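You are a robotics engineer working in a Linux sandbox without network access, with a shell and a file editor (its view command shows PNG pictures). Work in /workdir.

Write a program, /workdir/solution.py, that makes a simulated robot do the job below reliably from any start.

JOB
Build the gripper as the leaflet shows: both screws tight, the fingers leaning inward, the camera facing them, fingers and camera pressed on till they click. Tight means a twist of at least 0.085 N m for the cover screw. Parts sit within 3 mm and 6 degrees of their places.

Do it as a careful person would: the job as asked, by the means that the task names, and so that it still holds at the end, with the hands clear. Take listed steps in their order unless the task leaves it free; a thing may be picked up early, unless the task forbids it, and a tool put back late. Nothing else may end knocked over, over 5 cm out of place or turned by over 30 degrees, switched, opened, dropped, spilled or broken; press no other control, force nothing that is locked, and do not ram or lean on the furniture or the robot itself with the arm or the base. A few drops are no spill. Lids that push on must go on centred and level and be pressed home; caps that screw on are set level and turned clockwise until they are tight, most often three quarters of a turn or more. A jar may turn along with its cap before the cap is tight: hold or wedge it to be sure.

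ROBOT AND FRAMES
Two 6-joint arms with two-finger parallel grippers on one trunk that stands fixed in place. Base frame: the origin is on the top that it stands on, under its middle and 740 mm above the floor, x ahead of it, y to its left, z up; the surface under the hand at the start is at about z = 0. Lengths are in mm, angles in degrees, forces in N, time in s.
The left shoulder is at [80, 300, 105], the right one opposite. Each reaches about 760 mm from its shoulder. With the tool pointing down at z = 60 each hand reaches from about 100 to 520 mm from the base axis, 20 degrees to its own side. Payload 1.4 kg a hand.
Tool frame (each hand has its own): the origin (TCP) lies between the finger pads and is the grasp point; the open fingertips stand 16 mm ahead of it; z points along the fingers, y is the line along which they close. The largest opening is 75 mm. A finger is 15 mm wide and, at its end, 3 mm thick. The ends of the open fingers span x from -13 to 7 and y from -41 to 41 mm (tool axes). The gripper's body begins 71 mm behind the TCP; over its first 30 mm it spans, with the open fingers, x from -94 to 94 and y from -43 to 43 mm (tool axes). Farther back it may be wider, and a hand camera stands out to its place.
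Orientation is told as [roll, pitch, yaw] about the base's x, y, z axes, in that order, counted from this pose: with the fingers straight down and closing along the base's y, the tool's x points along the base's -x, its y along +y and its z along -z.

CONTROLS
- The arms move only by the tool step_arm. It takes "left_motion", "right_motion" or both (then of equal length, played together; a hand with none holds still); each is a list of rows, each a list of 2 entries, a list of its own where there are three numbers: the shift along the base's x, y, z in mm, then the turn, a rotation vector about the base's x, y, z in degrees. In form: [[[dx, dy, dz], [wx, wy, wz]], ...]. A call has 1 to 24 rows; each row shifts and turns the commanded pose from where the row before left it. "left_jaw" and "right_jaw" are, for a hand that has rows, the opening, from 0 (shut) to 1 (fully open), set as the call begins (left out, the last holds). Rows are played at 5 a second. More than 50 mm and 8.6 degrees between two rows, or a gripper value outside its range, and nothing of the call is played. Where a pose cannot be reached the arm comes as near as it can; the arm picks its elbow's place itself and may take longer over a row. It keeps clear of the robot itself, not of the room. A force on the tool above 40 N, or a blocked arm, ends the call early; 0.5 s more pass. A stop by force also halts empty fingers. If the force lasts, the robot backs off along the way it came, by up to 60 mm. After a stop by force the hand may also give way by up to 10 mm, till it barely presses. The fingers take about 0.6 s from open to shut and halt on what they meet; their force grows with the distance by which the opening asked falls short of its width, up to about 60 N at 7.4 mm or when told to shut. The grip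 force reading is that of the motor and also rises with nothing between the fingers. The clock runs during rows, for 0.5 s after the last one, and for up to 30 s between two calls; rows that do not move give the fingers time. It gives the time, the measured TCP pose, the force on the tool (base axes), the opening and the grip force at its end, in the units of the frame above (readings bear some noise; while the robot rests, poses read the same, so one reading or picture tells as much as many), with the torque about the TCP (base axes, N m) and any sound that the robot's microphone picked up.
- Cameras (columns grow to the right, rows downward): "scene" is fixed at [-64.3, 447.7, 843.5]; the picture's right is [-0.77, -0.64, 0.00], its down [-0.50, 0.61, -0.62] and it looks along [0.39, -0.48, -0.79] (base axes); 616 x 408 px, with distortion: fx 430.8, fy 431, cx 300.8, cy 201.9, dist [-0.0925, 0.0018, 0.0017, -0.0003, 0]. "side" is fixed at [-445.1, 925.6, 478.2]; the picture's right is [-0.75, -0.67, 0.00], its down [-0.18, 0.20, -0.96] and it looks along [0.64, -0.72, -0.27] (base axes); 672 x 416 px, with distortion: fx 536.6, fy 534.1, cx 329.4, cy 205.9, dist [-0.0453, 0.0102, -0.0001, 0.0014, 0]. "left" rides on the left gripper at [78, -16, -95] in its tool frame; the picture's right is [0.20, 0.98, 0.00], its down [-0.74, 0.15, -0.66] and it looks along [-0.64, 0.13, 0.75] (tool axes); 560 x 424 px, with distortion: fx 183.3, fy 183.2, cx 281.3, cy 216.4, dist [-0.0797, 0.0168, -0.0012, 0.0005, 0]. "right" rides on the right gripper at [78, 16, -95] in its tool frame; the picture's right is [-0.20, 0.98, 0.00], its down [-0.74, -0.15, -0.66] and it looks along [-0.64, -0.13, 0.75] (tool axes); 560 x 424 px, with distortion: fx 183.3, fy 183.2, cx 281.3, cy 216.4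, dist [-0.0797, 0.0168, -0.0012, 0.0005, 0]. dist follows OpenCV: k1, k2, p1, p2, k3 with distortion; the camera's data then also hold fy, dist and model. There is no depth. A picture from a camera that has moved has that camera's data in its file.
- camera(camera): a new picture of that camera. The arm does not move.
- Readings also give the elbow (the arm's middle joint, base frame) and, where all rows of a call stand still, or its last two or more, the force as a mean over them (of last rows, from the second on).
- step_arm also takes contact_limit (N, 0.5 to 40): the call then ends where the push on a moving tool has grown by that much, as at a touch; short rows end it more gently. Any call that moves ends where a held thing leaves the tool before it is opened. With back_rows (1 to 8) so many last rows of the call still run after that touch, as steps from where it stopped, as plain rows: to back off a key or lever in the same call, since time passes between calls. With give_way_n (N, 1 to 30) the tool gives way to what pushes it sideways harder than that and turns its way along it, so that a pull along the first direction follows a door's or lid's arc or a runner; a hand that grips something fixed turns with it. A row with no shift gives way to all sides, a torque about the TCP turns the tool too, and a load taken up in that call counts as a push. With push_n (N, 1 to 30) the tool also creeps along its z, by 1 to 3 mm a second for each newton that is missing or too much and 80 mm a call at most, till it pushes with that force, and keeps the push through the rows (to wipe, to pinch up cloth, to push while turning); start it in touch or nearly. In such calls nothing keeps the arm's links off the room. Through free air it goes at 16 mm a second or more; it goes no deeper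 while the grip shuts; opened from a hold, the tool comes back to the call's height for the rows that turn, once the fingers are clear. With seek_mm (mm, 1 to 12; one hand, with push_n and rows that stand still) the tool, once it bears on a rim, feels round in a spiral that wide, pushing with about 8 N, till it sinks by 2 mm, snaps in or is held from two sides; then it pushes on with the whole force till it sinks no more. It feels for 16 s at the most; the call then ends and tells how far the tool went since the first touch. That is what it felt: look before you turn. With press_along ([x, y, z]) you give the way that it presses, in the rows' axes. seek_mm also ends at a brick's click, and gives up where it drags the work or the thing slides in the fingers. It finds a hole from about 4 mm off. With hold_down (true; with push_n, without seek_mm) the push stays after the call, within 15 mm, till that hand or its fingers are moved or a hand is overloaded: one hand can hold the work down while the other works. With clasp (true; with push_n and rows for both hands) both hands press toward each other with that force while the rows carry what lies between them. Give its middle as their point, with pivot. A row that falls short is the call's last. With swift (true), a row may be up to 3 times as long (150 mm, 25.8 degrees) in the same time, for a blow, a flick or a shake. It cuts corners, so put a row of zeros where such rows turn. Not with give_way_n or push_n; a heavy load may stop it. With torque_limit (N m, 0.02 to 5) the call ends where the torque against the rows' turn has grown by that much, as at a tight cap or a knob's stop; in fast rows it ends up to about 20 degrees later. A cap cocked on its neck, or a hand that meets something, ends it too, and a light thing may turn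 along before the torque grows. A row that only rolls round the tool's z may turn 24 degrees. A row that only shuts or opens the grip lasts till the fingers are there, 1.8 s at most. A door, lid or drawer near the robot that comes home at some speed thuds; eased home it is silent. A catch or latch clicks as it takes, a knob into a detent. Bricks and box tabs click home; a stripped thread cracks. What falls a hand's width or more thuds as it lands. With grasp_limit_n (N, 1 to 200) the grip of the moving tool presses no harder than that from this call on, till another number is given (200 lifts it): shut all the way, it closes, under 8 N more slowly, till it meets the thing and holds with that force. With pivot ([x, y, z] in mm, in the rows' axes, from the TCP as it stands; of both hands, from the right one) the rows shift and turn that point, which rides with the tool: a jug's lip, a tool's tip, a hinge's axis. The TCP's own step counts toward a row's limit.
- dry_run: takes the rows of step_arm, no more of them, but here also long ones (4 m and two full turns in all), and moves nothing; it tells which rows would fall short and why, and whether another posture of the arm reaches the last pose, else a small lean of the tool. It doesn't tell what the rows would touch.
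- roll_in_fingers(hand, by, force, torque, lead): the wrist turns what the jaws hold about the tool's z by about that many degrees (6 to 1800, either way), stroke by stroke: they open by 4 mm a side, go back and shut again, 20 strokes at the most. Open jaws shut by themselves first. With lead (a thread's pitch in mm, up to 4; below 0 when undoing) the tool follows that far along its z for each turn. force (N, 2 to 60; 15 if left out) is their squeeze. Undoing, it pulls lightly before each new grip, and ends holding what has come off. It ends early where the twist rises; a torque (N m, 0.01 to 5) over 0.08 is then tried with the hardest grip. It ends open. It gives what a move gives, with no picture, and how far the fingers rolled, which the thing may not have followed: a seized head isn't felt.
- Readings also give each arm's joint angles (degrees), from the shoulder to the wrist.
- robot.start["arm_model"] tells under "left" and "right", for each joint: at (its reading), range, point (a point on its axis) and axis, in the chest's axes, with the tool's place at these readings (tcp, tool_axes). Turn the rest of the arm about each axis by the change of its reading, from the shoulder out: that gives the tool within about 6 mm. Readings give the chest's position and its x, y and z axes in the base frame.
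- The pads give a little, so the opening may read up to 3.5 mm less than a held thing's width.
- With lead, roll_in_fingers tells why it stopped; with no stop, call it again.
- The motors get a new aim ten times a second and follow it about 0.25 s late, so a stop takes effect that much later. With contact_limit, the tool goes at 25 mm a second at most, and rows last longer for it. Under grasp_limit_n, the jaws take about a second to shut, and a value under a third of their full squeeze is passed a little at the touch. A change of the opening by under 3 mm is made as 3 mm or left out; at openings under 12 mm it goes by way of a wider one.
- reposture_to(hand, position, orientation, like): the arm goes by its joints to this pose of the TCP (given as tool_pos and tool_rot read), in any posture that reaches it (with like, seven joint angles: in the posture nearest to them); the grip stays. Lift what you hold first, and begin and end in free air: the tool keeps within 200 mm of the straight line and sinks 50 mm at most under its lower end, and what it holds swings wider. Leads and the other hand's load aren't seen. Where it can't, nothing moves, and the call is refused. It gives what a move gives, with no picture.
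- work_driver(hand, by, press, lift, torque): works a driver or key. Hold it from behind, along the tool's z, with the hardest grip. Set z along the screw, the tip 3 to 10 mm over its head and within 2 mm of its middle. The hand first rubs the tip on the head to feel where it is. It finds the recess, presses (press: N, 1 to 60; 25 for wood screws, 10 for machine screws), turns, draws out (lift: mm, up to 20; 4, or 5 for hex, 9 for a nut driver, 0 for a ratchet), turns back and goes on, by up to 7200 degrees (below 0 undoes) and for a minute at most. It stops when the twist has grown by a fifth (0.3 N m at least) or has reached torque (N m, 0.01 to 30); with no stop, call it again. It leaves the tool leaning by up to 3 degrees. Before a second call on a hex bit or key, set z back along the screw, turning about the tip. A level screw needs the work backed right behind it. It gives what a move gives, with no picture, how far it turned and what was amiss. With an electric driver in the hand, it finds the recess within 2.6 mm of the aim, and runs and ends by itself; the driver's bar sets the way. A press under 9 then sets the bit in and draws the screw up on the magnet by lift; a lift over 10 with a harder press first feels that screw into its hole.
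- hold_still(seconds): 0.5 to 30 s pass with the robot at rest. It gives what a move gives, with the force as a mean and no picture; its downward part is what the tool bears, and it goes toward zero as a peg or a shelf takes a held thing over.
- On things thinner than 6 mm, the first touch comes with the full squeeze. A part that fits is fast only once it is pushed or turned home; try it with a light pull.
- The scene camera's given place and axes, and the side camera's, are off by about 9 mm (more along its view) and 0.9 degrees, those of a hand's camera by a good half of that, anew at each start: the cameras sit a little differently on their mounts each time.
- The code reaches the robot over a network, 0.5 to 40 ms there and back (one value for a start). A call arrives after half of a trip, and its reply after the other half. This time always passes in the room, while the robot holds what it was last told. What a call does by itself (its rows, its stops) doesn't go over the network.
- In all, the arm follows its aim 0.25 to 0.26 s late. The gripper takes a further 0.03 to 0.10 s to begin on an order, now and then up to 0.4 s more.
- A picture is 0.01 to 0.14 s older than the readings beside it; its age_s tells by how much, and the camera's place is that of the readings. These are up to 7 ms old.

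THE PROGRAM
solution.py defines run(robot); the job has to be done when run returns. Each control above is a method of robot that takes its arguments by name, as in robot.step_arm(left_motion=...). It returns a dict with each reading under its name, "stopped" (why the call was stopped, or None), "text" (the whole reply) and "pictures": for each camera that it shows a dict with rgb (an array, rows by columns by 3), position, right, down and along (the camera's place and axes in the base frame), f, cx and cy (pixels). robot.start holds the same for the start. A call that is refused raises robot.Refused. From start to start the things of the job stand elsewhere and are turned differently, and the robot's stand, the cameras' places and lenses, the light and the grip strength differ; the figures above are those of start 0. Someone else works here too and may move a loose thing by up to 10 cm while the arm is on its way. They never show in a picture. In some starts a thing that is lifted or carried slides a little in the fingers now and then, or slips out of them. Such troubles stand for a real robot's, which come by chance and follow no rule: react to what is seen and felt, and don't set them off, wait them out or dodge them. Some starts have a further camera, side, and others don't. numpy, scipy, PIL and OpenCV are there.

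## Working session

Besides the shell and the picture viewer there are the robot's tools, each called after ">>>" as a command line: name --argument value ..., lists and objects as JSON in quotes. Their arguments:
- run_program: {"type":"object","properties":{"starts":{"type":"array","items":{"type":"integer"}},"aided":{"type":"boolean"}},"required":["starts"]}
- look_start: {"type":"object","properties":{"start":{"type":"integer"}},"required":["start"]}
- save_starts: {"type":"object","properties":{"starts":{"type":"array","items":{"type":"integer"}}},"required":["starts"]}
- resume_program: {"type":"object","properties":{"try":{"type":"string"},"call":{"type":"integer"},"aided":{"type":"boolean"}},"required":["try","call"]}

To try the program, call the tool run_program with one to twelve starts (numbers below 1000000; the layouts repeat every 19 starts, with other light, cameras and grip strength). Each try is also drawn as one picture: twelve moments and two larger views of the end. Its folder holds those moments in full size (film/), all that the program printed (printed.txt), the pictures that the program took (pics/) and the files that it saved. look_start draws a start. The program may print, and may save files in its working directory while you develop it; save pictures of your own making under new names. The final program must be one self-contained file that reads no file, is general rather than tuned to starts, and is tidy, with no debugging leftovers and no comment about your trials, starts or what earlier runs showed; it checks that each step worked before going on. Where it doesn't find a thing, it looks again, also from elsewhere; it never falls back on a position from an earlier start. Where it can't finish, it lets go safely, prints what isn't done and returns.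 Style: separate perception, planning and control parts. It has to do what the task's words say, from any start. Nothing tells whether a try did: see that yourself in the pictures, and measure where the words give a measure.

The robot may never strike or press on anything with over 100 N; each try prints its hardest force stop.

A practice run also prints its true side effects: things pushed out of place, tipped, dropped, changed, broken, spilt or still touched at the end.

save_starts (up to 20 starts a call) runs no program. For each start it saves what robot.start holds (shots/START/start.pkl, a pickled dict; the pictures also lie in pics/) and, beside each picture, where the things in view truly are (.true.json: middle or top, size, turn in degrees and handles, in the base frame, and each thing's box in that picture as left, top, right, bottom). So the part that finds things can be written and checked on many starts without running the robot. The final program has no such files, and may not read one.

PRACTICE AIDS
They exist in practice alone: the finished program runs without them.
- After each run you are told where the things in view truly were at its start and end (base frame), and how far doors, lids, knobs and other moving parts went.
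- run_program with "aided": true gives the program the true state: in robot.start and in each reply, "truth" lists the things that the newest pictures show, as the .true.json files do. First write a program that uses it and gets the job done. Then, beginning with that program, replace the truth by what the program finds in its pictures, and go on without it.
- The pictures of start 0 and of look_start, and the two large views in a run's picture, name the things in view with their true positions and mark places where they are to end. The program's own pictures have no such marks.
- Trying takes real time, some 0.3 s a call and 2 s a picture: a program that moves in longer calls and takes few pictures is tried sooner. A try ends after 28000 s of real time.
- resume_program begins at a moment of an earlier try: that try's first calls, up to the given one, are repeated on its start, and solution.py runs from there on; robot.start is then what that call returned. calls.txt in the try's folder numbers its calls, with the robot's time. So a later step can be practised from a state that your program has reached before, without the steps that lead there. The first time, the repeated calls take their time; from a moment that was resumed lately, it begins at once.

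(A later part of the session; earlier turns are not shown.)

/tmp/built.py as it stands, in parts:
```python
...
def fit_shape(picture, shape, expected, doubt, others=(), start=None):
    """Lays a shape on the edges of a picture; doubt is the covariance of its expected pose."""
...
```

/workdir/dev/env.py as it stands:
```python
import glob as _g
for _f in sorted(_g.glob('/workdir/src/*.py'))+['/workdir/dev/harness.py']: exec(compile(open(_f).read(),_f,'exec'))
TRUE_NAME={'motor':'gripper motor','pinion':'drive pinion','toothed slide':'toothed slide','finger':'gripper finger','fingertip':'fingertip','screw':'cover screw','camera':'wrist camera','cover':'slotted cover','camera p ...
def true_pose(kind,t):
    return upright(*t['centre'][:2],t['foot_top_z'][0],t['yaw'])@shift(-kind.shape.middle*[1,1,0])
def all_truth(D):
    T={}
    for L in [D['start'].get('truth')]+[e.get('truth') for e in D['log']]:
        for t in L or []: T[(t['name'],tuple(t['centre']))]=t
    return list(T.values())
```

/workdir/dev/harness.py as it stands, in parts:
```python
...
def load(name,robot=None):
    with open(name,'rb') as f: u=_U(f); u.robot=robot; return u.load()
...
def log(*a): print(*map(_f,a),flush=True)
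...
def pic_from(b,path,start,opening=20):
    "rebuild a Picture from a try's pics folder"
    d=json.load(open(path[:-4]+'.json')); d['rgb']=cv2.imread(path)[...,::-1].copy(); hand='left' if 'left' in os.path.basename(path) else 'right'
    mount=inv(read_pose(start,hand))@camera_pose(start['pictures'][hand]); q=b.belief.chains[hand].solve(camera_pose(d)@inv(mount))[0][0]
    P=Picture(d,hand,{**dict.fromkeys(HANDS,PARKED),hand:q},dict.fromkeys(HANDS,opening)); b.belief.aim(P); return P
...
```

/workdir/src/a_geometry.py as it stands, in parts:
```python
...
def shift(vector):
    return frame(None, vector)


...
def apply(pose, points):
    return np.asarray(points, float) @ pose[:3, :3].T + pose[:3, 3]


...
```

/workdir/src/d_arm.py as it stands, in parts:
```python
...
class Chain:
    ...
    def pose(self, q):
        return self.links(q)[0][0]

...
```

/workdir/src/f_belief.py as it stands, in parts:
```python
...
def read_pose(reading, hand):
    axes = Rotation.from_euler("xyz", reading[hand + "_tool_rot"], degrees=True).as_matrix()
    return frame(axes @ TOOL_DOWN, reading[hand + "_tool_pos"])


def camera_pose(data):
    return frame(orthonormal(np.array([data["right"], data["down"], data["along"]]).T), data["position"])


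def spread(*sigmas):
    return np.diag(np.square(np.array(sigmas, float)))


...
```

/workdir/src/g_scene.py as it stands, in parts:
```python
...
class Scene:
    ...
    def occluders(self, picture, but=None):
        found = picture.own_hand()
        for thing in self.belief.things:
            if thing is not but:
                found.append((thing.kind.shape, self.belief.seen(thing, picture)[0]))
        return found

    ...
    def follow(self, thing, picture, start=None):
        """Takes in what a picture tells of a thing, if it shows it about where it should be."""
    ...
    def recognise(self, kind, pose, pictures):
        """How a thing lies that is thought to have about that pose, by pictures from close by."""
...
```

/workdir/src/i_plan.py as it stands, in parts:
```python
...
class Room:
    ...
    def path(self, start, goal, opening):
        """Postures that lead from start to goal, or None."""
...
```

View /workdir/runs/042_start8/film.png

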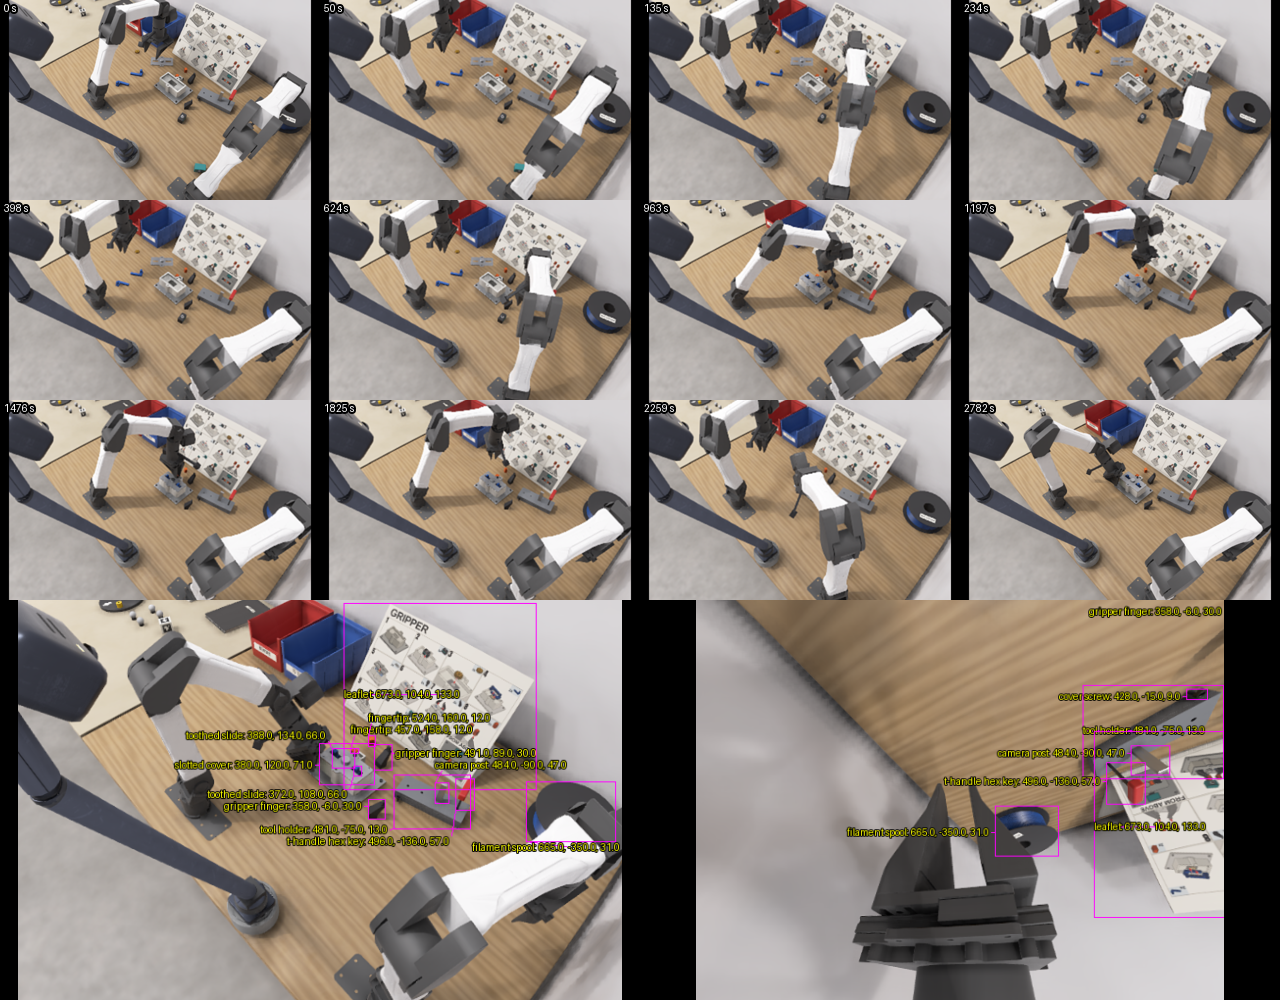

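```bash
cd /workdir; cut -c1-200 runs/042_start8/log.txt | grep -v '^$' | awk '/== cover/{exit} 1' | head -120; ls runs/042_start8
```

```text
housing left ((0.97,0.85),(0.93,0.81),(0.94,0.78))
housing right ((0.86,0.65),(0.84,0.55))
== survey: call 48, t=88.7 real 96 cpu 4 wait {'step_arm': 68.6, 'camera': 23.5}
hunt screw [429.11 -13.81 10.00] 4 ((0.23,(428.00,-14.00,1.00)),(0.14,(467.00,-142.00,4.00)),(0.11,(484.00,280.00,3.00)),(0.11,(385.00,134.00,53.00)))
hunt screw [551.40 -13.81 10.00] 6 ((0.28,(428.00,-14.00,2.00)),(0.15,(467.00,-144.00,4.00)),(0.13,(697.00,-257.00,2.00)),(0.12,(664.00,-249.00,3.00)))
recognised screw 0.24 True [0.04 -0.02 1.00] [428.00 -14.21 9.61]
examined False T[-0.2 -0.8 -1.6 y0 t0/2]
hunt screw [466.90 102.50 10.00] 8 ((0.21,(410.00,172.00,7.00)),(0.19,(468.00,-143.00,4.00)),(0.16,(356.00,163.00,56.00)),(0.15,(584.00,-296.00,3.00)))
hunt screw [330.17 58.07 10.00] 10 ((0.21,(435.00,10.00,6.00)),(0.15,(442.00,-37.00,3.00)),(0.14,(449.00,-70.00,4.00)),(0.14,(607.00,-273.00,6.00)))
hunt screw [330.17 -85.70 10.00] 12 ((0.18,(452.00,45.00,9.00)),(0.16,(360.00,177.00,60.00)),(0.15,(437.00,1.00,18.00)),(0.15,(441.00,-37.00,3.00)))
hunt screw [466.90 -130.13 10.00] 14 ((0.16,(465.00,-143.00,5.00)),(0.14,(360.00,176.00,61.00)),(0.13,(447.00,-65.00,4.00)),(0.13,(489.00,296.00,9.00)))
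hunt screw [379.20 121.84 72.55] 16 ((0.18,(472.00,10.00,2.00)),(0.18,(342.00,203.00,10.00)),(0.17,(450.00,7.00,3.00)),(0.17,(466.00,-143.00,5.00)))
hunt screw [434.20 121.97 15.00] 18 ((0.28,(440.00,52.00,22.00)),(0.20,(472.00,12.00,3.00)),(0.19,(450.00,6.00,3.00)),(0.18,(466.00,-143.00,4.00)))
recognised screw 0.26 False [-0.27 0.39 -0.88] [439.73 49.56 7.03]
examined False T[-12.0 -66.6 -4.3 y0 t0/178]
hunt screw [329.20 121.73 15.00] 20 ((0.19,(473.00,11.00,2.00)),(0.18,(489.00,294.00,8.00)),(0.17,(42.00,27.00,4.00)),(0.15,(358.00,165.00,56.00)))
hunt screw [379.38 43.84 15.00] 22 ((0.20,(472.00,11.00,2.00)),(0.19,(489.00,298.00,7.00)),(0.17,(450.00,6.00,3.00)),(0.17,(42.00,27.00,4.00)))
hunt screw [379.02 199.84 15.00] 24 ((0.21,(490.00,295.00,8.00)),(0.19,(338.00,51.00,22.00)),(0.19,(490.00,14.00,2.00)),(0.16,(466.00,-141.00,4.00)))
hunt screw [443.92 -83.04 14.95] 26 ((0.19,(490.00,295.00,7.00)),(0.19,(446.00,-56.00,4.00)),(0.18,(463.00,-120.00,2.00)),(0.17,(463.00,-121.00,3.00)))
hunt screw [517.71 -64.68 14.99] 28 ((0.31,(95.00,309.00,5.00)),(0.23,(475.00,306.00,7.00)),(0.17,(440.00,178.00,8.00)),(0.13,(479.00,-87.00,29.00)))
recognised screw 0.00 True [0.55 -0.83 -0.01] [95.40 317.69 5.31]
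examined False T[369.6 -191.7 3.7 y0 t0/90]
hunt screw [458.41 16.36 15.06] 30 ((0.34,(336.00,192.00,21.00)),(0.23,(475.00,306.00,7.00)),(0.21,(346.00,45.00,11.00)),(0.13,(360.00,176.00,69.00)))
recognised screw 0.22 False [0.87 0.25 0.42] [341.52 188.67 7.39]
examined False T[128.3 -65.6 -2.9 y0 t0/174]
hunt screw [503.30 -164.18 14.87] 32 ((0.16,(391.00,161.00,51.00)),(0.15,(651.00,-267.00,2.00)),(0.14,(478.00,-82.00,29.00)),(0.11,(389.00,126.00,55.00)))
hunt screw [470.00 -400.00 10.00] 34 ((0.18,(434.00,0.00,6.00)),(0.17,(391.00,161.00,51.00)),(0.14,(512.00,-492.00,2.00)),(0.13,(390.00,104.00,53.00)))
hunt screw [470.00 -240.00 10.00] 36 ((0.25,(448.00,4.00,3.00)),(0.17,(499.00,-99.00,27.00)),(0.16,(403.00,176.00,59.00)),(0.15,(513.00,-157.00,4.00)))
hunt screw [470.00 -80.00 10.00] 38 ((0.14,(512.00,-492.00,2.00)),(0.14,(381.00,83.00,53.00)),(0.12,(493.00,-161.00,1.00)),(0.11,(585.00,-106.00,19.00)))
hunt screw [470.00 80.00 10.00] 40 ((0.19,(369.00,178.00,55.00)),(0.18,(444.00,199.00,13.00)),(0.16,(509.00,-155.00,5.00)),(0.16,(395.00,171.00,56.00)))
hunt screw [470.00 240.00 10.00] 42 ((0.20,(360.00,168.00,48.00)),(0.19,(355.00,77.00,56.00)),(0.18,(473.00,299.00,8.00)),(0.18,(489.00,16.00,3.00)))
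hunt screw [470.00 400.00 10.00] 44 ((0.20,(449.00,202.00,6.00)),(0.19,(360.00,168.00,48.00)),(0.17,(489.00,16.00,3.00)),(0.16,(473.00,300.00,8.00)))
hunt screw [310.00 -400.00 10.00] 46 ((0.19,(360.00,168.00,48.00)),(0.18,(207.00,-490.00,5.00)),(0.18,(449.00,8.00,3.00)),(0.18,(482.00,-81.00,28.00)))
hunt screw [310.00 -240.00 10.00] 48 ((0.21,(472.00,10.00,2.00)),(0.18,(207.00,-490.00,5.00)),(0.18,(456.00,14.00,8.00)),(0.17,(448.00,202.00,8.00)))
hunt screw [310.00 -80.00 10.00] 50 ((0.20,(580.00,200.00,3.00)),(0.20,(579.00,224.00,3.00)),(0.19,(340.00,218.00,12.00)),(0.18,(404.00,163.00,55.00)))
hunt screw [310.00 80.00 10.00] 52 ((0.23,(387.00,176.00,56.00)),(0.18,(207.00,-490.00,5.00)),(0.18,(485.00,293.00,9.00)),(0.16,(464.00,-126.00,3.00)))
hunt screw [310.00 240.00 10.00] 54 ((0.44,(463.00,126.00,2.00)),(0.17,(487.00,294.00,8.00)),(0.16,(390.00,170.00,59.00)),(0.16,(455.00,-107.00,6.00)))
recognised screw 0.41 True [0.08 0.00 1.00] [465.72 127.90 9.95]
examined True T[-0.5 -2.3 -0.8 y0 t0/5]
== stock: call 222, t=687.9 real 820 cpu 202 wait {'step_arm': 501.3, 'camera': 99.1}
motor 0.71 left G(-90,w40,lip0) 0.97 [-0.00 0.00 1.00] 1 False
over (0.95,0.75) False T[-0.5 -1.2 0.0 y-0 t0/0]
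lifted [-0.06 0.22 0.44 -0.21 -0.03 -0.00] (0.75) 39.00 T[-0.1 -1.2 -0.7 y-0 t0/0]
arrived (0.96,0.72) [2.65 -1.78 38.45] 39.00 T[1.3 -1.8 -0.8 y0 t0/0]
tried (0.96,0.77) [0.00 0.00] [0.23 -0.64 19.98] [-0.78 0.44 -0.40]
pushed 0 [-0.08 -0.38 13.50] [-0.26 0.33 -0.22] ()
relaxed [-0.07 -0.38 13.60] [-0.30 0.30 -0.10]
left (0.98,0.80) [0.07 0.08 0.66 -0.08 0.06 0.03] T[0.4 -1.3 -1.0 y-0 t0/0]
The motor is in place.
== motor: call 244, t=719.7 real 858 cpu 203 wait {'step_arm': 532.6, 'camera': 105.6}
recognised pinion 0.46 True [0.00 0.00 1.00] [432.37 460.96 5.50]
examined True T[0.6 -3.7 -0.6 y-0 t0/0]
pinion 0.97 left G(75,w27.4,lip0) 0.97 [0.00 0.00 1.00] 0 False
over (None,0.81) False T[0.6 -3.0 -0.6 y-0 t0/0]
lifted [0.07 0.45 -1.04 -0.19 0.05 -0.25] (0.83) 25.90 T[1.5 -3.2 -1.3 y0 t0/0]
arrived (0.97,0.82,0.76) [2.14 0.49 21.25] 25.90 T[-0.1 -1.2 0.3 y-0 t0/0]
tried (0.97,0.84,0.83) [0.00 0.00] [-1.23 0.46 3.86] [0.63 -0.31 0.37]
pushed 8.00 [-1.21 0.12 -2.78] [-0.93 0.25 5.91] ()
relaxed [-1.43 0.55 -1.71] [-1.10 0.20 0.60]
left (0.96,0.84) [-0.52 -0.08 -1.37 0.01 -0.11 0.14] T[-0.5 -0.9 1.1 y-0 t0/0]
The pinion is in place.
== pinion: call 279, t=783.4 real 932 cpu 208 wait {'step_arm': 590.5, 'camera': 116.4}
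first slide 0.97 left G(0,w12,lip0) 0.97 [-0.00 -0.00 1.00] 0 False
inspect toothed slide left 0
inspect toothed slide left 0
inspect toothed slide left 0
first slide: it is not where it was
hunt toothed slide [338.92 313.63 10.00] 4 ((0.66,(408.00,360.00,1.00)),(0.20,(541.00,547.00,23.00)),(0.11,(550.00,430.00,15.00)),(0.04,(619.00,391.00,24.00)))
recognised toothed slide 0.74 True [-0.00 0.00 1.00] [389.82 374.09 14.82]
examined True T[1.1 -3.0 -0.8 y0 t0/0]
first slide 0.97 left G(90,w10,lip0) 0.97 [-0.00 0.00 1.00] 0 False
over (0.88,0.93) False T[1.4 -2.0 -0.7 y0 t0/0]
lifted [-0.01 0.34 0.27 -0.00 0.05 -0.03] (0.98) 8.90 T[0.6 -2.0 -1.1 y0 t0/0]
arrived (0.95,0.88) [0.18 1.15 22.61] 8.90 T[1.1 -1.4 -0.7 y-0 t0/0]
tried (0.95,0.89) [0.00 0.00] [-0.78 -0.17 0.76] [0.45 -0.26 0.01]
pushed 8.00 [-1.33 -0.35 -1.60] [-1.02 0.75 6.99] ()
relaxed [-1.44 0.18 -0.21] [0.50 0.00 2.40]
left (0.96,0.84) [-0.50 -0.09 -0.07 0.01 0.05 -0.20] T[0.2 -1.1 -0.1 y0 t0/0]
The first slide is in place.
== firstslide: call 329, t=884.5 real 1060 cpu 218 wait {'step_arm': 686.7, 'camera': 139.0}
second slide 0.88 left G(180,w12,lip0) 0.88 [0.00 0.00 1.00] 0 False
over (None,0.87) False T[0.6 -1.9 0.0 y-0 t0/0]
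lifted [-0.04 -0.04 0.40 -0.01 -0.11 -0.01] (0.99) 10.90 T[0.6 -1.9 -0.6 y-0 t0/1]
arrived (0.94,0.95) [-0.17 -2.99 23.84] 10.90 T[-0.0 -0.6 0.8 y-0 t0/1]
tried (0.94,0.96) [0.00 0.00] [0.10 -0.15 3.46] [0.28 -0.28 0.24]
pushed 8.00 [-1.07 0.18 -2.16] [0.05 0.25 7.77] ()
relaxed [-0.41 -0.23 -0.87] [0.40 -0.10 1.90]
left (0.93,0.88) [0.02 0.04 -0.51 -0.04 -0.00 -0.17] T[-0.0 -0.7 0.4 y0 t0/0]
The second slide is in place.
== secondslide: call 356, t=917.8 real 1112 cpu 219 wait {'step_arm': 730.3, 'camera': 146.5}
cover 0.97 left G(135,w21.9,lip0) 0.97 [-0.00 -0.00 1.00] 0 False
over (None,0.80) False T[0.5 -3.2 0.0 y-1 t0/0]
lifted [0.11 -0.12 -0.04 0.07 0.20 0.16] (0.85) 20.70 T[0.8 -3.2 -0.4 y-1 t0/1]
arrived (0.94,0.90) [0.25 -0.84 27.94] 20.70 T[0.3 -1.4 0.5 y0 t1/0]
tried (0.94,0.89) [0.00 0.00] [-0.50 -0.29 9.75] [0.99 -0.19 -0.49]
tried (0.92,0.83) [0.00 0.00] [0.05 0.80 -0.15] [0.91 -0.84 2.68]
pushed 8.00 [-0.07 0.40 -1.62] [-0.92 0.95 6.24] ()
relaxed [-0.02 0.42 -0.43] [-0.60 0.80 -1.20]
left (0.95,0.91) [0.08 0.17 0.17 -0.02 0.01 -0.08] T[0.3 -1.6 0.2 y-0 t0/0]
The cover is in place.
calls.txt
ck_cover.pkl
ck_end.pkl
ck_firstscrew.pkl
ck_firstslide.pkl
ck_motor.pkl
ck_pinion.pkl
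ck_secondslide.pkl
ck_stock.pkl
ck_survey.pkl
film
film.png
log.txt
ov0.png
ov1.png
ov2.png
ov3.png
ov4.png
pics
printed.txt
solution.py
```

```bash
cd /workdir; for s in 4 6 7; do echo "#### $s"; cut -c1-200 runs/042_start$s/log.txt | grep '^drift\|^hunt\|^recog\|^examined\|^inspect\|^twists\|^turned\|: \|^missed' | grep -v "heard\|torque grew"; done
```

```text
#### 4
== survey: call 48, t=87.5 real 99 cpu 4 wait {'step_arm': 69.1, 'camera': 23.6}
== stock: call 48, t=87.5 real 136 cpu 24 wait {'step_arm': 69.1, 'camera': 23.6}
motor: the right arm fell short: stopped in row 8 (right hand): the held thing left the tool; the commanded pose is now the measured one
hunt motor [441.25 -6.40 10.00] 4 ((0.45,(569.00,-47.00,13.00)),(0.23,(391.00,-270.00,61.00)),(0.17,(444.00,13.00,30.00)),(0.13,(563.00,241.00,13.00)))
recognised motor 0.34 False [-0.00 -1.00 0.00] [549.99 -53.45 12.71]
examined True T[-0.7 1.8 -1.5 y0 t90/91]
hunt motor [191.55 -0.82 10.00] 4 ((0.59,(190.00,1.00,1.00)),(0.29,(366.00,-123.00,21.00)),(0.19,(75.00,-209.00,1.00)),(0.14,(324.00,-7.00,22.00)))
recognised motor 0.59 True [-0.00 -0.01 1.00] [189.60 0.89 20.15]
examined True T[-0.5 -1.1 -0.9 y0 t0/0]
== motor: call 160, t=329.7 real 415 cpu 58 wait {'step_arm': 276.6, 'camera': 60.2}
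recognised pinion 0.38 True [-0.00 -0.01 1.00] [265.13 85.68 5.14]
examined True T[-0.5 -0.5 -0.2 y0 t0/1]
== pinion: call 206, t=408.6 real 510 cpu 63 wait {'step_arm': 354.9, 'camera': 72.6}
== firstslide: call 229, t=439.3 real 550 cpu 64 wait {'step_arm': 386.5, 'camera': 79.9}
== secondslide: call 281, t=509.9 real 644 cpu 67 wait {'step_arm': 463.7, 'camera': 93.6}
== cover: call 313, t=548.8 real 703 cpu 69 wait {'step_arm': 513.4, 'camera': 101.2}
twists 10 (0.14,0.18,0.22,0.21)
twists 4 (0.22,0.29,0.22,0.28)
turned left 19 2265.00 (0.20,0.26) ()
== firstscrew: call 465, t=826.8 real 1184 cpu 76 wait {'step_arm': 978.7, 'camera': 110.0}
inspect screw right 1
inspect screw left 2
twists 8 (0.22,0.21,0.24,0.24)
twists 8 (0.15,0.23,0.19,0.26)
turned left 24 2310.00 (0.23,0.23) ()
== secondscrew: call 610, t=1116.2 real 1584 cpu 83 wait {'step_arm': 1361.3, 'camera': 121.5}
drift (None) (0.74,0.72) (-1.90,-1.35) ((0.00,26.00,202.50),(0.00))
drift (None) (None,0.78) (-2.07,-1.45) ((0.50,25.00,202.50),(2.00))
drift (None) (None,0.78) (-1.96,-1.33) ((0.50,25.00,202.50),(3.00))
drift (None) (None,0.79) (-1.90,-1.25) ((1.00,25.00,202.50),(4.00))
drift (None) (None,0.77) (-1.69,-1.03) ((1.00,25.00,202.50),(4.00))
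== firstfinger: call 666, t=1175.8 real 1706 cpu 85 wait {'step_arm': 1466.6, 'camera': 135.2}
drift (0.90) (None,0.96,None) (0.37,-0.22) ((1.00,1.00,202.50),(4.00))
== secondfinger: call 715, t=1249.4 real 1823 cpu 89 wait {'step_arm': 1566.9, 'camera': 149.2}
drift (0.93) (None,0.77,None,0.71) (1.60,0.33) ((1.50,1.00,91.50),(5.00))
drift (0.92) (None,0.78,None,0.76) (1.11,-0.10) ((1.50,1.00,91.50),(5.00))
drift (0.92) (None,0.73,None,0.76) (0.97,-0.17) ((1.50,1.00,91.50),(5.00))
drift (0.91) (None,0.78,None,0.75) (1.05,-0.06) ((1.50,1.00,91.50),(5.00))
drift (0.91) (None,0.76,None,0.75) (0.81,-0.03) ((1.00,0.50,91.00),(5.00))
== firstfingertip: call 764, t=1311.9 real 1948 cpu 92 wait {'step_arm': 1673.7, 'camera': 162.6}
drift (0.94) (0.82,0.94,1.00,0.80) (2.14,2.61) ((1.50,1.00,1.50),(6.00))
drift (0.93) (0.83,0.91,None,0.85) (1.21,1.29) ((1.00,1.00,1.00),(5.00))
drift (0.91) (0.72,0.97,None,0.91) (1.25,1.20) ((1.00,1.00,0.50),(5.00))
drift (0.93) (0.84,0.99,1.00,0.62) (1.78,2.73) ((0.50,0.50,0.50),(3.00))
drift (0.94) (0.88,0.98,None,0.56) (1.55,2.28) ((0.00,-0.50,-0.50),(0.00))
== secondfingertip: call 812, t=1370.7 real 2083 cpu 95 wait {'step_arm': 1791.2, 'camera': 175.7}
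== camerapost: call 842, t=1409.1 real 2145 cpu 96 wait {'step_arm': 1845.4, 'camera': 182.6}
== camera: call 893, t=1483.3 real 2262 cpu 99 wait {'step_arm': 1945.9, 'camera': 195.9}
#### 6
== survey: call 48, t=88.6 real 93 cpu 3 wait {'step_arm': 66.8, 'camera': 23.9}
== stock: call 48, t=88.6 real 130 cpu 23 wait {'step_arm': 66.8, 'camera': 23.9}
== motor: call 72, t=138.9 real 189 cpu 24 wait {'step_arm': 116.2, 'camera': 32.0}
recognised pinion 0.43 False [-0.01 -0.01 1.00] [323.29 360.08 4.31]
examined True T[-0.3 -1.1 0.7 y-0 t0/1]
== pinion: call 107, t=202.6 real 268 cpu 29 wait {'step_arm': 178.1, 'camera': 43.9}
== firstslide: call 133, t=238.7 real 315 cpu 31 wait {'step_arm': 216.9, 'camera': 51.0}
== secondslide: call 161, t=274.0 real 364 cpu 32 wait {'step_arm': 257.1, 'camera': 57.9}
== cover: call 189, t=312.4 real 422 cpu 34 wait {'step_arm': 306.3, 'camera': 65.7}
twists 22 (0.19,0.27,0.32,0.50)
twists 4 (0.25,0.16,0.11,0.28)
turned left 24 2265.00 (0.36,0.18) ()
== firstscrew: call 318, t=574.8 real 774 cpu 42 wait {'step_arm': 640.9, 'camera': 74.9}
inspect screw right 1
inspect screw left 2
twists 20 (0.16,0.31,0.36,0.36)
twists 7 (0.36,0.41,0.46,0.39)
turned left 24 2242.50 (0.34,0.42) ()
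== secondscrew: call 448, t=852.0 real 1175 cpu 50 wait {'step_arm': 1022.5, 'camera': 86.9}
drift (0.92) (None,None) (-0.03,-0.65) ((-0.50,31.00,41.00),(-1.00))
== firstfinger: call 482, t=904.1 real 1266 cpu 55 wait {'step_arm': 1098.9, 'camera': 96.3}
drift (None) (1.00,0.61,None) (2.62,1.43) ((-0.50,-0.50,41.00),(-1.00))
drift (None) (None,0.77,None) (0.55,-0.51) ((-0.50,-1.00,41.00),(-3.00))
== secondfinger: call 521, t=950.2 real 1346 cpu 57 wait {'step_arm': 1167.5, 'camera': 105.8}
drift (0.92) (None,0.78,None,0.80) (1.97,0.01) ((0.00,0.00,137.50),(-1.00))
drift (0.89) (None,0.83,None,0.79) (1.16,-0.68) ((-0.50,-0.50,138.00),(-1.00))
== firstfingertip: call 554, t=994.0 real 1436 cpu 59 wait {'step_arm': 1247.1, 'camera': 114.3}
drift (0.90) (0.76,0.83,None,0.62) (1.38,-0.98) ((-0.50,-0.50,-0.50),(-3.00))
== secondfingertip: call 587, t=1040.2 real 1517 cpu 61 wait {'step_arm': 1319.0, 'camera': 122.2}
inspect camera post right 1
inspect camera post right 2
== camerapost: call 618, t=1086.5 real 1571 cpu 63 wait {'step_arm': 1362.3, 'camera': 131.0}
== camera: call 645, t=1129.1 real 1623 cpu 64 wait {'step_arm': 1406.7, 'camera': 137.2}
#### 7
== survey: call 48, t=87.2 real 93 cpu 3 wait {'step_arm': 66.2, 'camera': 24.1}
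== stock: call 48, t=87.2 real 131 cpu 23 wait {'step_arm': 66.2, 'camera': 24.1}
== motor: call 75, t=140.0 real 192 cpu 24 wait {'step_arm': 118.0, 'camera': 31.6}
recognised pinion 0.41 False [0.00 -0.00 1.00] [453.67 333.01 7.17]
examined True T[-1.3 -1.8 -2.2 y-0 t0/0]
== pinion: call 126, t=222.3 real 299 cpu 30 wait {'step_arm': 204.0, 'camera': 46.9}
== firstslide: call 155, t=254.3 real 345 cpu 32 wait {'step_arm': 241.3, 'camera': 53.5}
== secondslide: call 179, t=285.2 real 393 cpu 33 wait {'step_arm': 281.2, 'camera': 60.4}
  ! 192 {'stopped': 'stopped in row 8 (left hand): the held thing left the tool; the commanded pose is now the measured one', 'stopped in row 8 (left hand)': 'the held thing left the tool; the command
cover: the left arm fell short: stopped in row 8 (left hand): the held thing left the tool; the commanded pose is now the measured one
hunt cover [443.18 222.07 10.00] 4 ((0.74,(441.00,221.00,1.00)),(0.15,(79.00,198.00,13.00)),(0.10,(580.00,394.00,31.00)),(0.08,(637.00,202.00,1.00)))
recognised cover 0.70 True [0.00 -0.00 1.00] [441.13 221.25 8.39]
examined True T[-0.1 -0.3 -0.3 y0 t0/0]
== cover: call 244, t=387.7 real 522 cpu 43 wait {'step_arm': 382.4, 'camera': 78.7}
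twists 5 (0.28,0.36,0.36,0.40)
twists 7 (0.41,0.43,0.34,0.26)
turned left 22 2295.00 (0.37,0.34) ()
== firstscrew: call 388, t=656.3 real 917 cpu 49 wait {'step_arm': 762.2, 'camera': 87.2}
inspect screw right 1
inspect screw right 2
missed 0.00 T[-14.5 3.5 -5.1 y0 t78/0]
second screw: it was not between the fingers
hunt screw [444.50 -73.53 10.00] 4 ((0.33,(438.00,-66.00,2.00)),(0.25,(513.00,-231.00,3.00)),(0.16,(574.00,-406.00,5.00)),(0.14,(345.00,77.00,17.00)))
recognised screw 0.17 True [-0.88 -0.41 0.25] [430.69 -69.84 4.89]
examined False T[-55.3 -56.3 -0.7 y0 t78/74]
hunt screw [566.79 -73.53 10.00] 6 ((0.23,(501.00,-80.00,3.00)),(0.16,(574.00,-406.00,5.00)),(0.15,(452.00,-57.00,7.00)),(0.14,(345.00,76.00,18.00)))
hunt screw [482.29 42.79 10.00] 8 ((0.19,(553.00,294.00,2.00)),(0.17,(440.00,-48.00,22.00)),(0.16,(574.00,-406.00,5.00)),(0.15,(519.00,-84.00,3.00)))
hunt screw [345.56 -1.64 10.00] 10 ((0.56,(380.00,-118.00,2.00)),(0.19,(553.00,294.00,2.00)),(0.18,(519.00,-84.00,3.00)),(0.18,(441.00,-47.00,23.00)))
recognised screw 0.54 True [0.49 -0.84 0.22] [376.54 -125.56 4.48]
examined True T[-1.6 -0.1 0.0 y0 t78/78]
twists 23 (0.13,0.22,0.22,0.20)
twists 5 (0.28,0.15,0.11,0.21)
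turned left 24 2250.00 (0.21,0.16) ()
== secondscrew: call 616, t=1136.8 real 1553 cpu 92 wait {'step_arm': 1312.8, 'camera': 129.9}
drift (None) (None,0.81) (0.51,-0.05) ((0.00,37.50,2.00),(0.00))
== firstfinger: call 667, t=1207.4 real 1651 cpu 96 wait {'step_arm': 1394.6, 'camera': 142.9}
drift (0.92) (None,0.90,None) (-0.06,-0.52) ((0.00,0.00,2.00),(0.00))
== secondfinger: call 705, t=1253.0 real 1731 cpu 97 wait {'step_arm': 1464.6, 'camera': 151.0}
drift (0.90) (None,0.81,None,0.73) (1.72,1.16) ((1.00,1.00,64.00),(5.00))
drift (0.90) (None,0.77,None,0.82) (0.58,0.04) ((0.50,0.50,64.50),(5.00))
== firstfingertip: call 745, t=1304.9 real 1829 cpu 100 wait {'step_arm': 1551.0, 'camera': 160.4}
drift (None) (0.84,0.89,None,0.92) (0.84,-0.29) ((0.00,0.00,0.00),(0.00))
== secondfingertip: call 773, t=1346.3 real 1912 cpu 102 wait {'step_arm': 1622.8, 'camera': 168.6}
inspect camera post right 0
inspect camera post right 1
inspect camera post right 1
camera post: the left arm cannot reach that far
recognised camera post 0.10 True [0.02 0.01 1.00] [233.48 1.44 41.44]
examined False T[-1.3 0.5 0.5 y30 t0/0]
hunt camera post [232.34 2.54 10.00] 4 ((0.43,(233.00,1.00,-2.00)),(0.28,(434.00,-22.00,73.00)),(0.24,(331.00,30.00,16.00)),(0.23,(414.00,-52.00,17.00)))
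recognised camera post 0.31 True [0.01 0.01 1.00] [232.76 2.75 41.93]
examined True T[-1.7 0.2 0.7 y-1 t0/0]
== camerapost: call 879, t=1557.4 real 2199 cpu 117 wait {'step_arm': 1861.0, 'camera': 199.2}
== camera: call 936, t=1641.2 real 2319 cpu 121 wait {'step_arm': 1965.0, 'camera': 211.6}
```

View /workdir/runs/042_start8/ov0.png

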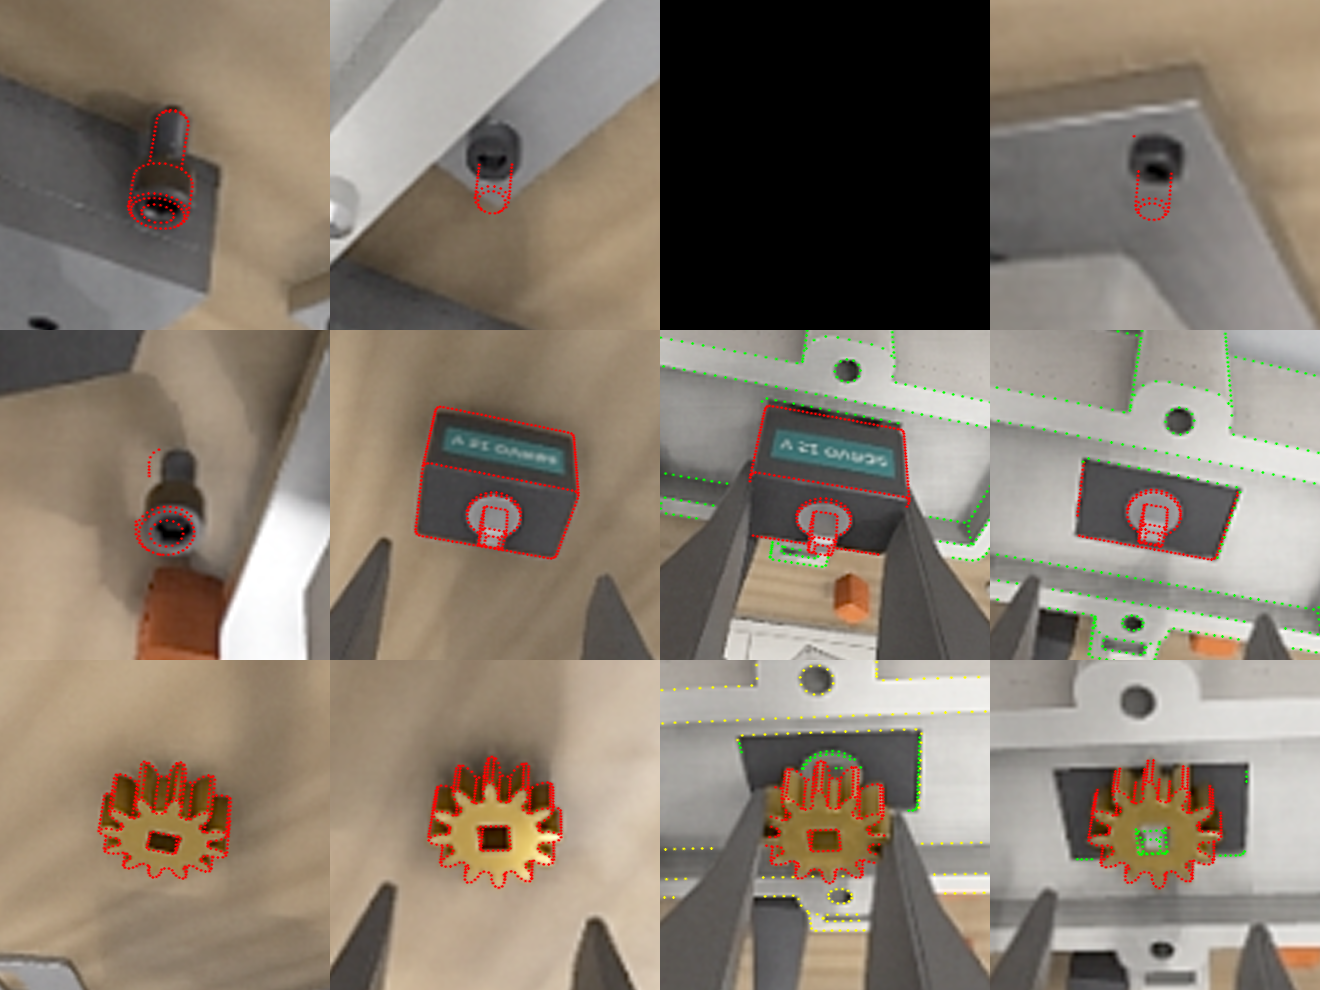

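View /workdir/runs/042_start8/ov2.png

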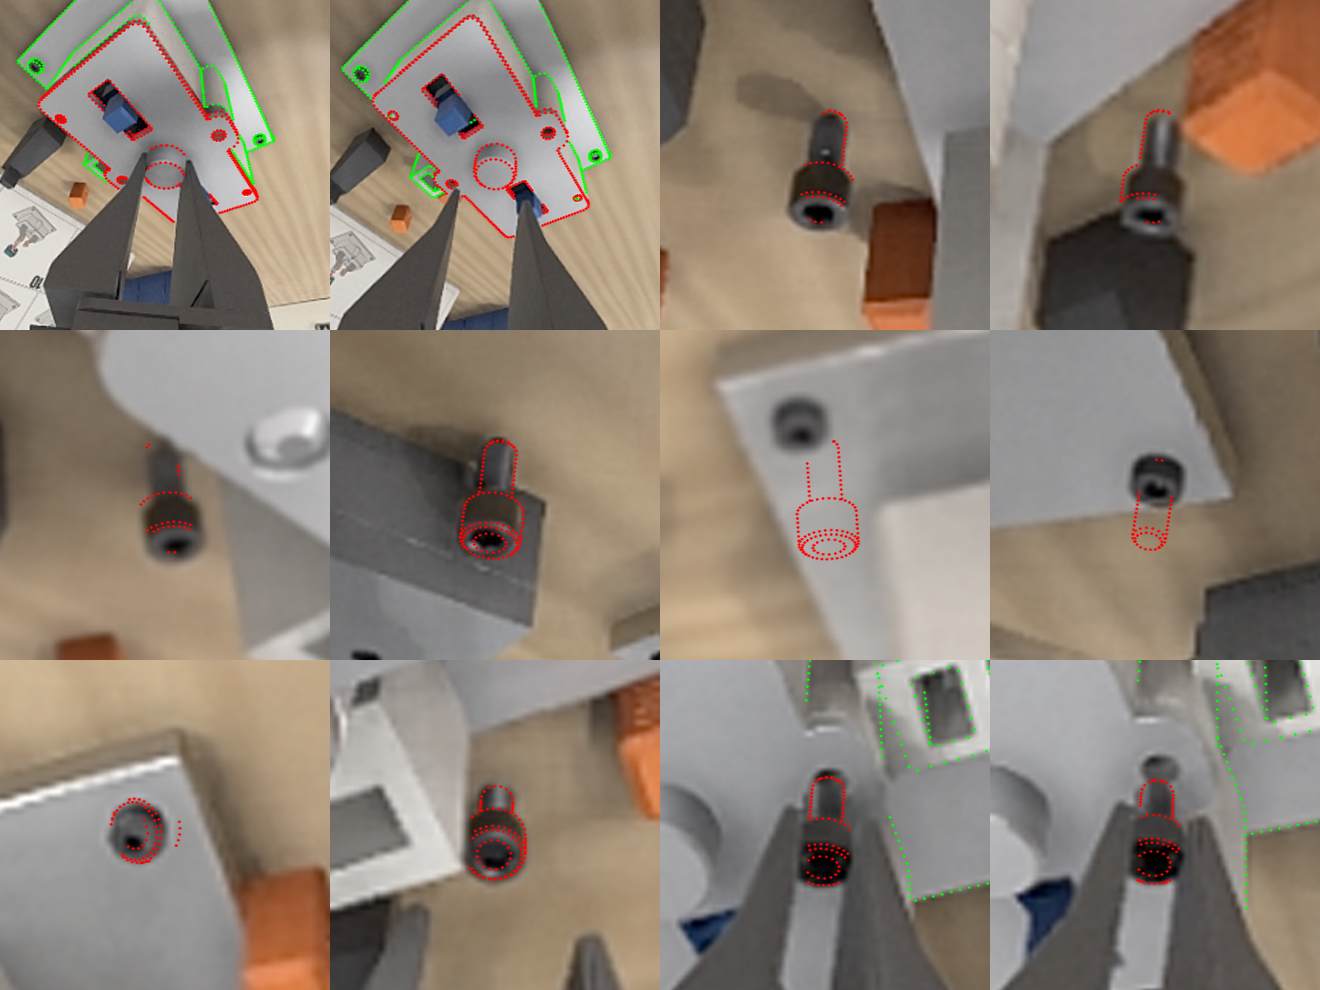

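```bash
cd /workdir/dev; cat > t35.py <<'E'
from env import *
import glob,sys
run=sys.argv[1]; ck=sys.argv[2]
n,b=load(f'/workdir/runs/{run}/ck_{ck}.pkl'); n0,b0=load(f'/workdir/runs/{run}/ck_stock.pkl')
import pickle
k=int(run.split('start')[1]); start=pickle.load(open(f'/workdir/shots/{k}/start.pkl','rb'))
for t in b.scene.all(SCREW):
    if not t.fitted: b.belief.things.remove(t)
files=sorted([f for f in glob.glob(f'/workdir/runs/{run}/pics/*.png') if f.endswith(('left.png','right.png'))],key=lambda f:int(os.path.basename(f).split('_')[0]))
info=[]
for f in files[2:]:
    d=json.load(open(f[:-4]+'.json')); hand='left' if 'left' in os.path.basename(f) else 'right'
    mount=inv(read_pose(start,hand))@camera_pose(start['pictures'][hand]); tool=camera_pose(d)@inv(mount)
    info.append((f,tool))
calls={int(l.split()[0]):l.split()[-1] for l in open(f'/workdir/runs/{run}/calls.txt')}
for place in eval(sys.argv[3]):
    close=[i for i,(f,tool) in enumerate(info) if norm(apply(inv(tool),place)-CLOSE_BY,axis=1).min()<16]
    groups=[]
    for i in close:
        if groups and i-groups[-1][-1]<=2: groups[-1].append(i)
        else: groups.append([i])
    for g in groups:
        if len(g)<3: continue
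        P=[pic_from(b,info[i][0],start) for i in g[:4]]
        for p in P: b.scene.follow(b.scene.housing,p)
        for p in P: b.belief.aim(p)
        s=b.scene.recognise(SCREW,shift(np.array(place)-[0,0,9]),P)
        fits=[fit_shape(p,SCREW.shape,p.view@s.pose,spread(.7,.7,.7,1.5,1.5,1.5),b.scene.occluders(p)) for p in P]
        log(place,os.path.basename(info[g[0]][0]),s.merit,s.pose[2,:3],apply(s.pose,SCREW.shape.middle),[f and (f.agreement,f.score,f.bare) for f in fits])
E
OMP_NUM_THREADS=1 python t35.py 042_start8 end "[(428,-14,9),(465,127,9),(440,50,8),(338,191,8),(338,52,8),(440,190,8)]"
```

```text
(428,-14,9) 083_right.png 0.22 [0.04 -0.03 1.00] [428.52 -13.84 9.41] ((0.62,0.21,1.00),(0.78,0.52,1.00),(0.72,0.27,1.00))
(428,-14,9) 455_right.png 0.23 [0.01 -0.02 1.00] [428.25 -14.11 9.44] ((0.62,0.24,1.00),(0.73,0.54,1.00),(0.78,0.26,1.00))
(428,-14,9) 696_right.png 0.22 [-0.00 0.00 1.00] [427.87 -13.81 9.28] ((0.61,0.19,1.00),(0.78,0.50,1.00),(0.60,0.36,1.00))
(428,-14,9) 795_right.png 0.20 [-0.00 -0.01 1.00] [427.98 -14.09 9.35] ((0.64,0.22,1.00),(0.67,0.49,1.00),(0.60,0.33,1.00))
(428,-14,9) 974_right.png 0.22 [0.06 -0.03 1.00] [427.66 -13.98 9.72] ((0.67,0.25,1.00),(0.70,0.48,1.00),(0.53,0.40,1.00))
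(465,127,9) 256_left.png 0.51 [0.00 0.00 1.00] [465.13 128.19 9.06] ((0.86,0.80,1.00),(0.75,0.71,1.00),(0.78,0.65,0.96),(0.72,0.64,1.00))
(465,127,9) 435_left.png 0.52 [0.02 0.05 1.00] [465.11 128.59 9.19] ((0.83,0.78,1.00),(0.82,0.51,0.91),(0.91,0.77,0.90),(0.75,0.62,1.00))
(440,50,8) 133_right.png 0.34 [0.06 -0.05 1.00] [440.19 51.06 4.48] ((0.49,0.68,0.59),None,(0.83,0.78,0.39))
(338,191,8) 183_left.png 0.38 [0.02 0.02 1.00] [337.20 190.56 4.52] ((0.65,0.97,0.75),None,None,None)
(338,191,8) 724_left.png 0.34 [0.37 0.49 0.79] [336.55 195.14 5.67] ((0.55,0.57,0.53),(0.61,0.46,0.50),(0.34,0.35,0.49),(0.83,0.88,0.66))
(338,191,8) 824_left.png 0.40 [0.06 0.02 1.00] [337.35 190.53 4.02] ((0.73,0.86,0.69),None,None)
(338,191,8) 1007_left.png 0.34 [-0.23 0.77 0.59] [337.57 187.05 6.79] ((0.56,0.41,0.43),(0.75,0.37,0.42),(0.97,0.67,0.61),(0.44,0.49,0.36))
(338,52,8) 956_right.png 0.27 [-0.75 0.00 0.66] [335.49 53.11 6.42] ((0.60,0.68,0.70),(0.22,0.22,0.44),(0.24,0.40,0.51),(0.72,0.71,0.75))
(440,190,8) 534_left.png 0.33 [0.48 0.56 0.67] [441.72 188.00 6.74] ((0.50,0.34,0.53),(0.75,0.75,0.62),(0.56,0.49,0.46))
```

```bash
cd /workdir; cut -c1-200 runs/042_start7/log.txt | grep -v '^$' | awk '/== secondfingertip/{f=1} f'; cut -c1-200 runs/042_start7/log.txt | grep -v '^$' | awk '/== firstscrew/{f=1} /== secondscrew/{exit} f' | head -30; ls runs/042_start7/ov*
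```

```text
== secondfingertip: call 773, t=1346.3 real 1912 cpu 102 wait {'step_arm': 1622.8, 'camera': 168.6}
camera post 0.50 left G(0,w8,lip0) 0.50 [0.00 0.00 1.00] 0 False
inspect camera post right 0
inspect camera post right 1
inspect camera post right 1
camera post: the left arm cannot reach that far
camera post 0.54 right G(30,w14.018289445406172,lip0) 0.54 [-0.00 -0.00 1.00] None ([229.96 -0.08],[-0.00 -0.00 1.00])
over (None,0.63) False T[0.1 -1.7 0.0 y-1 t0/0]
lifted [-0.54 -0.32 0.65 -0.01 0.01 0.00] (None) 7.10 T[-1.3 0.1 -0.2 y30 t1/0]
set down [2.08 2.63 -0.52 0.50 -0.27 0.10] [-0.07 -0.43 1.47]
recognised camera post 0.10 True [0.02 0.01 1.00] [233.48 1.44 41.44]
examined False T[-1.3 0.5 0.5 y30 t0/0]
hunt camera post [232.34 2.54 10.00] 4 ((0.43,(233.00,1.00,-2.00)),(0.28,(434.00,-22.00,73.00)),(0.24,(331.00,30.00,16.00)),(0.23,(414.00,-52.00,17.00)))
recognised camera post 0.31 True [0.01 0.01 1.00] [232.76 2.75 41.93]
examined True T[-1.7 0.2 0.7 y-1 t0/0]
camera post 0.90 left G(-90,w14,lip0) 0.90 [0.00 0.00 1.00] 1 False
over (0.79,0.83) False T[-1.1 0.7 0.7 y-3 t0/0]
lifted [-0.08 0.72 -1.16 0.01 0.06 -0.00] (0.75) 13.30 T[-0.8 -0.0 0.5 y-3 t1/0]
arrived (None,0.71) [-0.13 -2.71 33.85] 13.00 T[-0.9 -1.3 0.4 y-3 t0/0]
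tried (None,0.76) [0.00 0.00] [0.60 0.07 19.31] [-0.87 0.57 1.57]
tried (None,0.85) [-0.00 0.00] [-0.62 0.67 16.14] [0.97 -1.24 1.10]
pushed 8.00 [-0.74 -0.15 -1.49] [-1.19 0.49 6.32] ()
relaxed [-0.64 0.89 0.28] [0.90 -0.70 2.00]
left (None,0.87) [-0.22 0.04 0.23 0.07 -0.25 0.49] T[-0.6 -0.7 0.0 y-3 t0/0]
The camera post is in place.
== camerapost: call 879, t=1557.4 real 2199 cpu 117 wait {'step_arm': 1861.0, 'camera': 199.2}
camera 0.31 right G(-90,w42,lip0) 0.97 [-0.00 -0.00 1.00] None ([228.00 -3.46],[0.00 0.00 1.00])
over (None,0.87) False T[-1.6 0.9 0.0 y-1 t0/0]
lifted [-0.08 0.04 -1.22 -0.18 -0.01 -0.01] (0.92) 41.20 T[-2.1 -0.4 -0.1 y-1 t0/0]
set down [-0.40 -1.08 -0.83 0.06 0.14 0.10] [-0.22 0.20 2.27]
camera 0.78 left G(90,w42,lip0) 0.78 [0.00 -0.00 1.00] 0 False
over (0.80,0.72) False T[-1.3 0.8 0.0 y0 t0/0]
lifted [0.02 -0.52 0.15 0.08 -0.01 0.01] (0.74) 41.20 T[-1.7 0.5 -0.7 y0 t0/0]
arrived (None,0.87,0.74) [-0.89 -2.65 21.89] 41.20 T[-1.8 -0.9 -0.6 y-0 t1/0]
tried (None,0.86,0.72) [0.00 0.00] [0.11 0.79 2.71] [0.64 -0.97 0.51]
  ! 932 {'heard': 'snap'}
pushed 25.50 [-0.49 -4.41 -5.74] [-0.33 0.62 20.42] (snap)
relaxed [-0.05 0.11 0.55] [-0.10 -0.80 0.40]
left (None,0.81) [0.06 0.20 1.38 -0.24 0.12 0.05] T[-0.9 -0.8 -1.0 y-0 t0/0]
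The camera is in place.
== camera: call 936, t=1641.2 real 2319 cpu 121 wait {'step_arm': 1965.0, 'camera': 211.6}
* FINISHED
== firstscrew: call 388, t=656.3 real 917 cpu 49 wait {'step_arm': 762.2, 'camera': 87.2}
second screw 0.79 left G(-30,w9.9,lip0) 0.90 [0.00 -0.00 1.00] 0 False
inspect screw right 1
inspect screw right 2
over (None,0.69) False T[-0.5 -0.5 -0.1 y0 t0/0]
missed 0.00 T[-14.5 3.5 -5.1 y0 t78/0]
second screw: it was not between the fingers
hunt screw [444.50 -73.53 10.00] 4 ((0.33,(438.00,-66.00,2.00)),(0.25,(513.00,-231.00,3.00)),(0.16,(574.00,-406.00,5.00)),(0.14,(345.00,77.00,17.00)))
recognised screw 0.17 True [-0.88 -0.41 0.25] [430.69 -69.84 4.89]
examined False T[-55.3 -56.3 -0.7 y0 t78/74]
hunt screw [566.79 -73.53 10.00] 6 ((0.23,(501.00,-80.00,3.00)),(0.16,(574.00,-406.00,5.00)),(0.15,(452.00,-57.00,7.00)),(0.14,(345.00,76.00,18.00)))
hunt screw [482.29 42.79 10.00] 8 ((0.19,(553.00,294.00,2.00)),(0.17,(440.00,-48.00,22.00)),(0.16,(574.00,-406.00,5.00)),(0.15,(519.00,-84.00,3.00)))
hunt screw [345.56 -1.64 10.00] 10 ((0.56,(380.00,-118.00,2.00)),(0.19,(553.00,294.00,2.00)),(0.18,(519.00,-84.00,3.00)),(0.18,(441.00,-47.00,23.00)))
recognised screw 0.54 True [0.49 -0.84 0.22] [376.54 -125.56 4.48]
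examined True T[-1.6 -0.1 0.0 y0 t78/78]
second screw 0.68 right G(60,w9.9,lip0) 0.90 [0.49 0.84 0.21] 13 False
over (0.78,0.75) False T[-1.5 -0.4 0.0 y0 t78/78]
SLID 0.97 1.12 [-0.74 0.03 -0.69 0.31 0.90 2.22]
lifted [0.08 0.00 0.07 -0.43 -0.19 -0.59] (0.65) 8.40 T[-2.1 0.5 -0.6 y0 t78/78]
arrived (None,0.75) [-0.49 0.25 15.55] 8.40 T[-1.1 -1.3 -1.1 y0 t1/1]
tried (None,0.69) [0.00 0.00] [-0.51 1.14 6.30] [-0.26 -0.47 2.22]
tried (None,0.61) [-0.00 0.00] [-0.05 0.76 6.46] [0.01 -0.05 2.11]
tried (None,0.67) [0.00 -0.00] [0.28 0.56 6.36] [0.01 -0.65 2.14]
tried (None,0.66) [0.33 0.44] [-0.22 1.21 6.23] [-0.15 0.27 2.61]
tried (None,0.67) [-0.77 -0.14] [-1.01 0.12 3.64] [-0.38 -0.55 1.52]
tried (None,0.69) [0.80 -0.51] [1.38 -0.26 6.19] [-0.42 -0.22 2.14]
tried (None,0.67) [-0.29 1.06] [-1.41 1.00 0.53] [-0.34 1.17 1.23]
pushed 4.00 [-0.80 0.90 -0.91] [-0.55 -0.43 3.72] ()
relaxed [-0.99 1.21 0.44] [-0.70 -0.20 0.70]
left (None,0.77) [-0.69 0.53 1.31 -0.13 -0.17 -0.15] T[-1.3 -0.6 -0.8 y0 t0/0]
runs/042_start7/ov0.png
runs/042_start7/ov1.png
runs/042_start7/ov2.png
runs/042_start7/ov3.png
runs/042_start7/ov4.png
runs/042_start7/ov5.png
```

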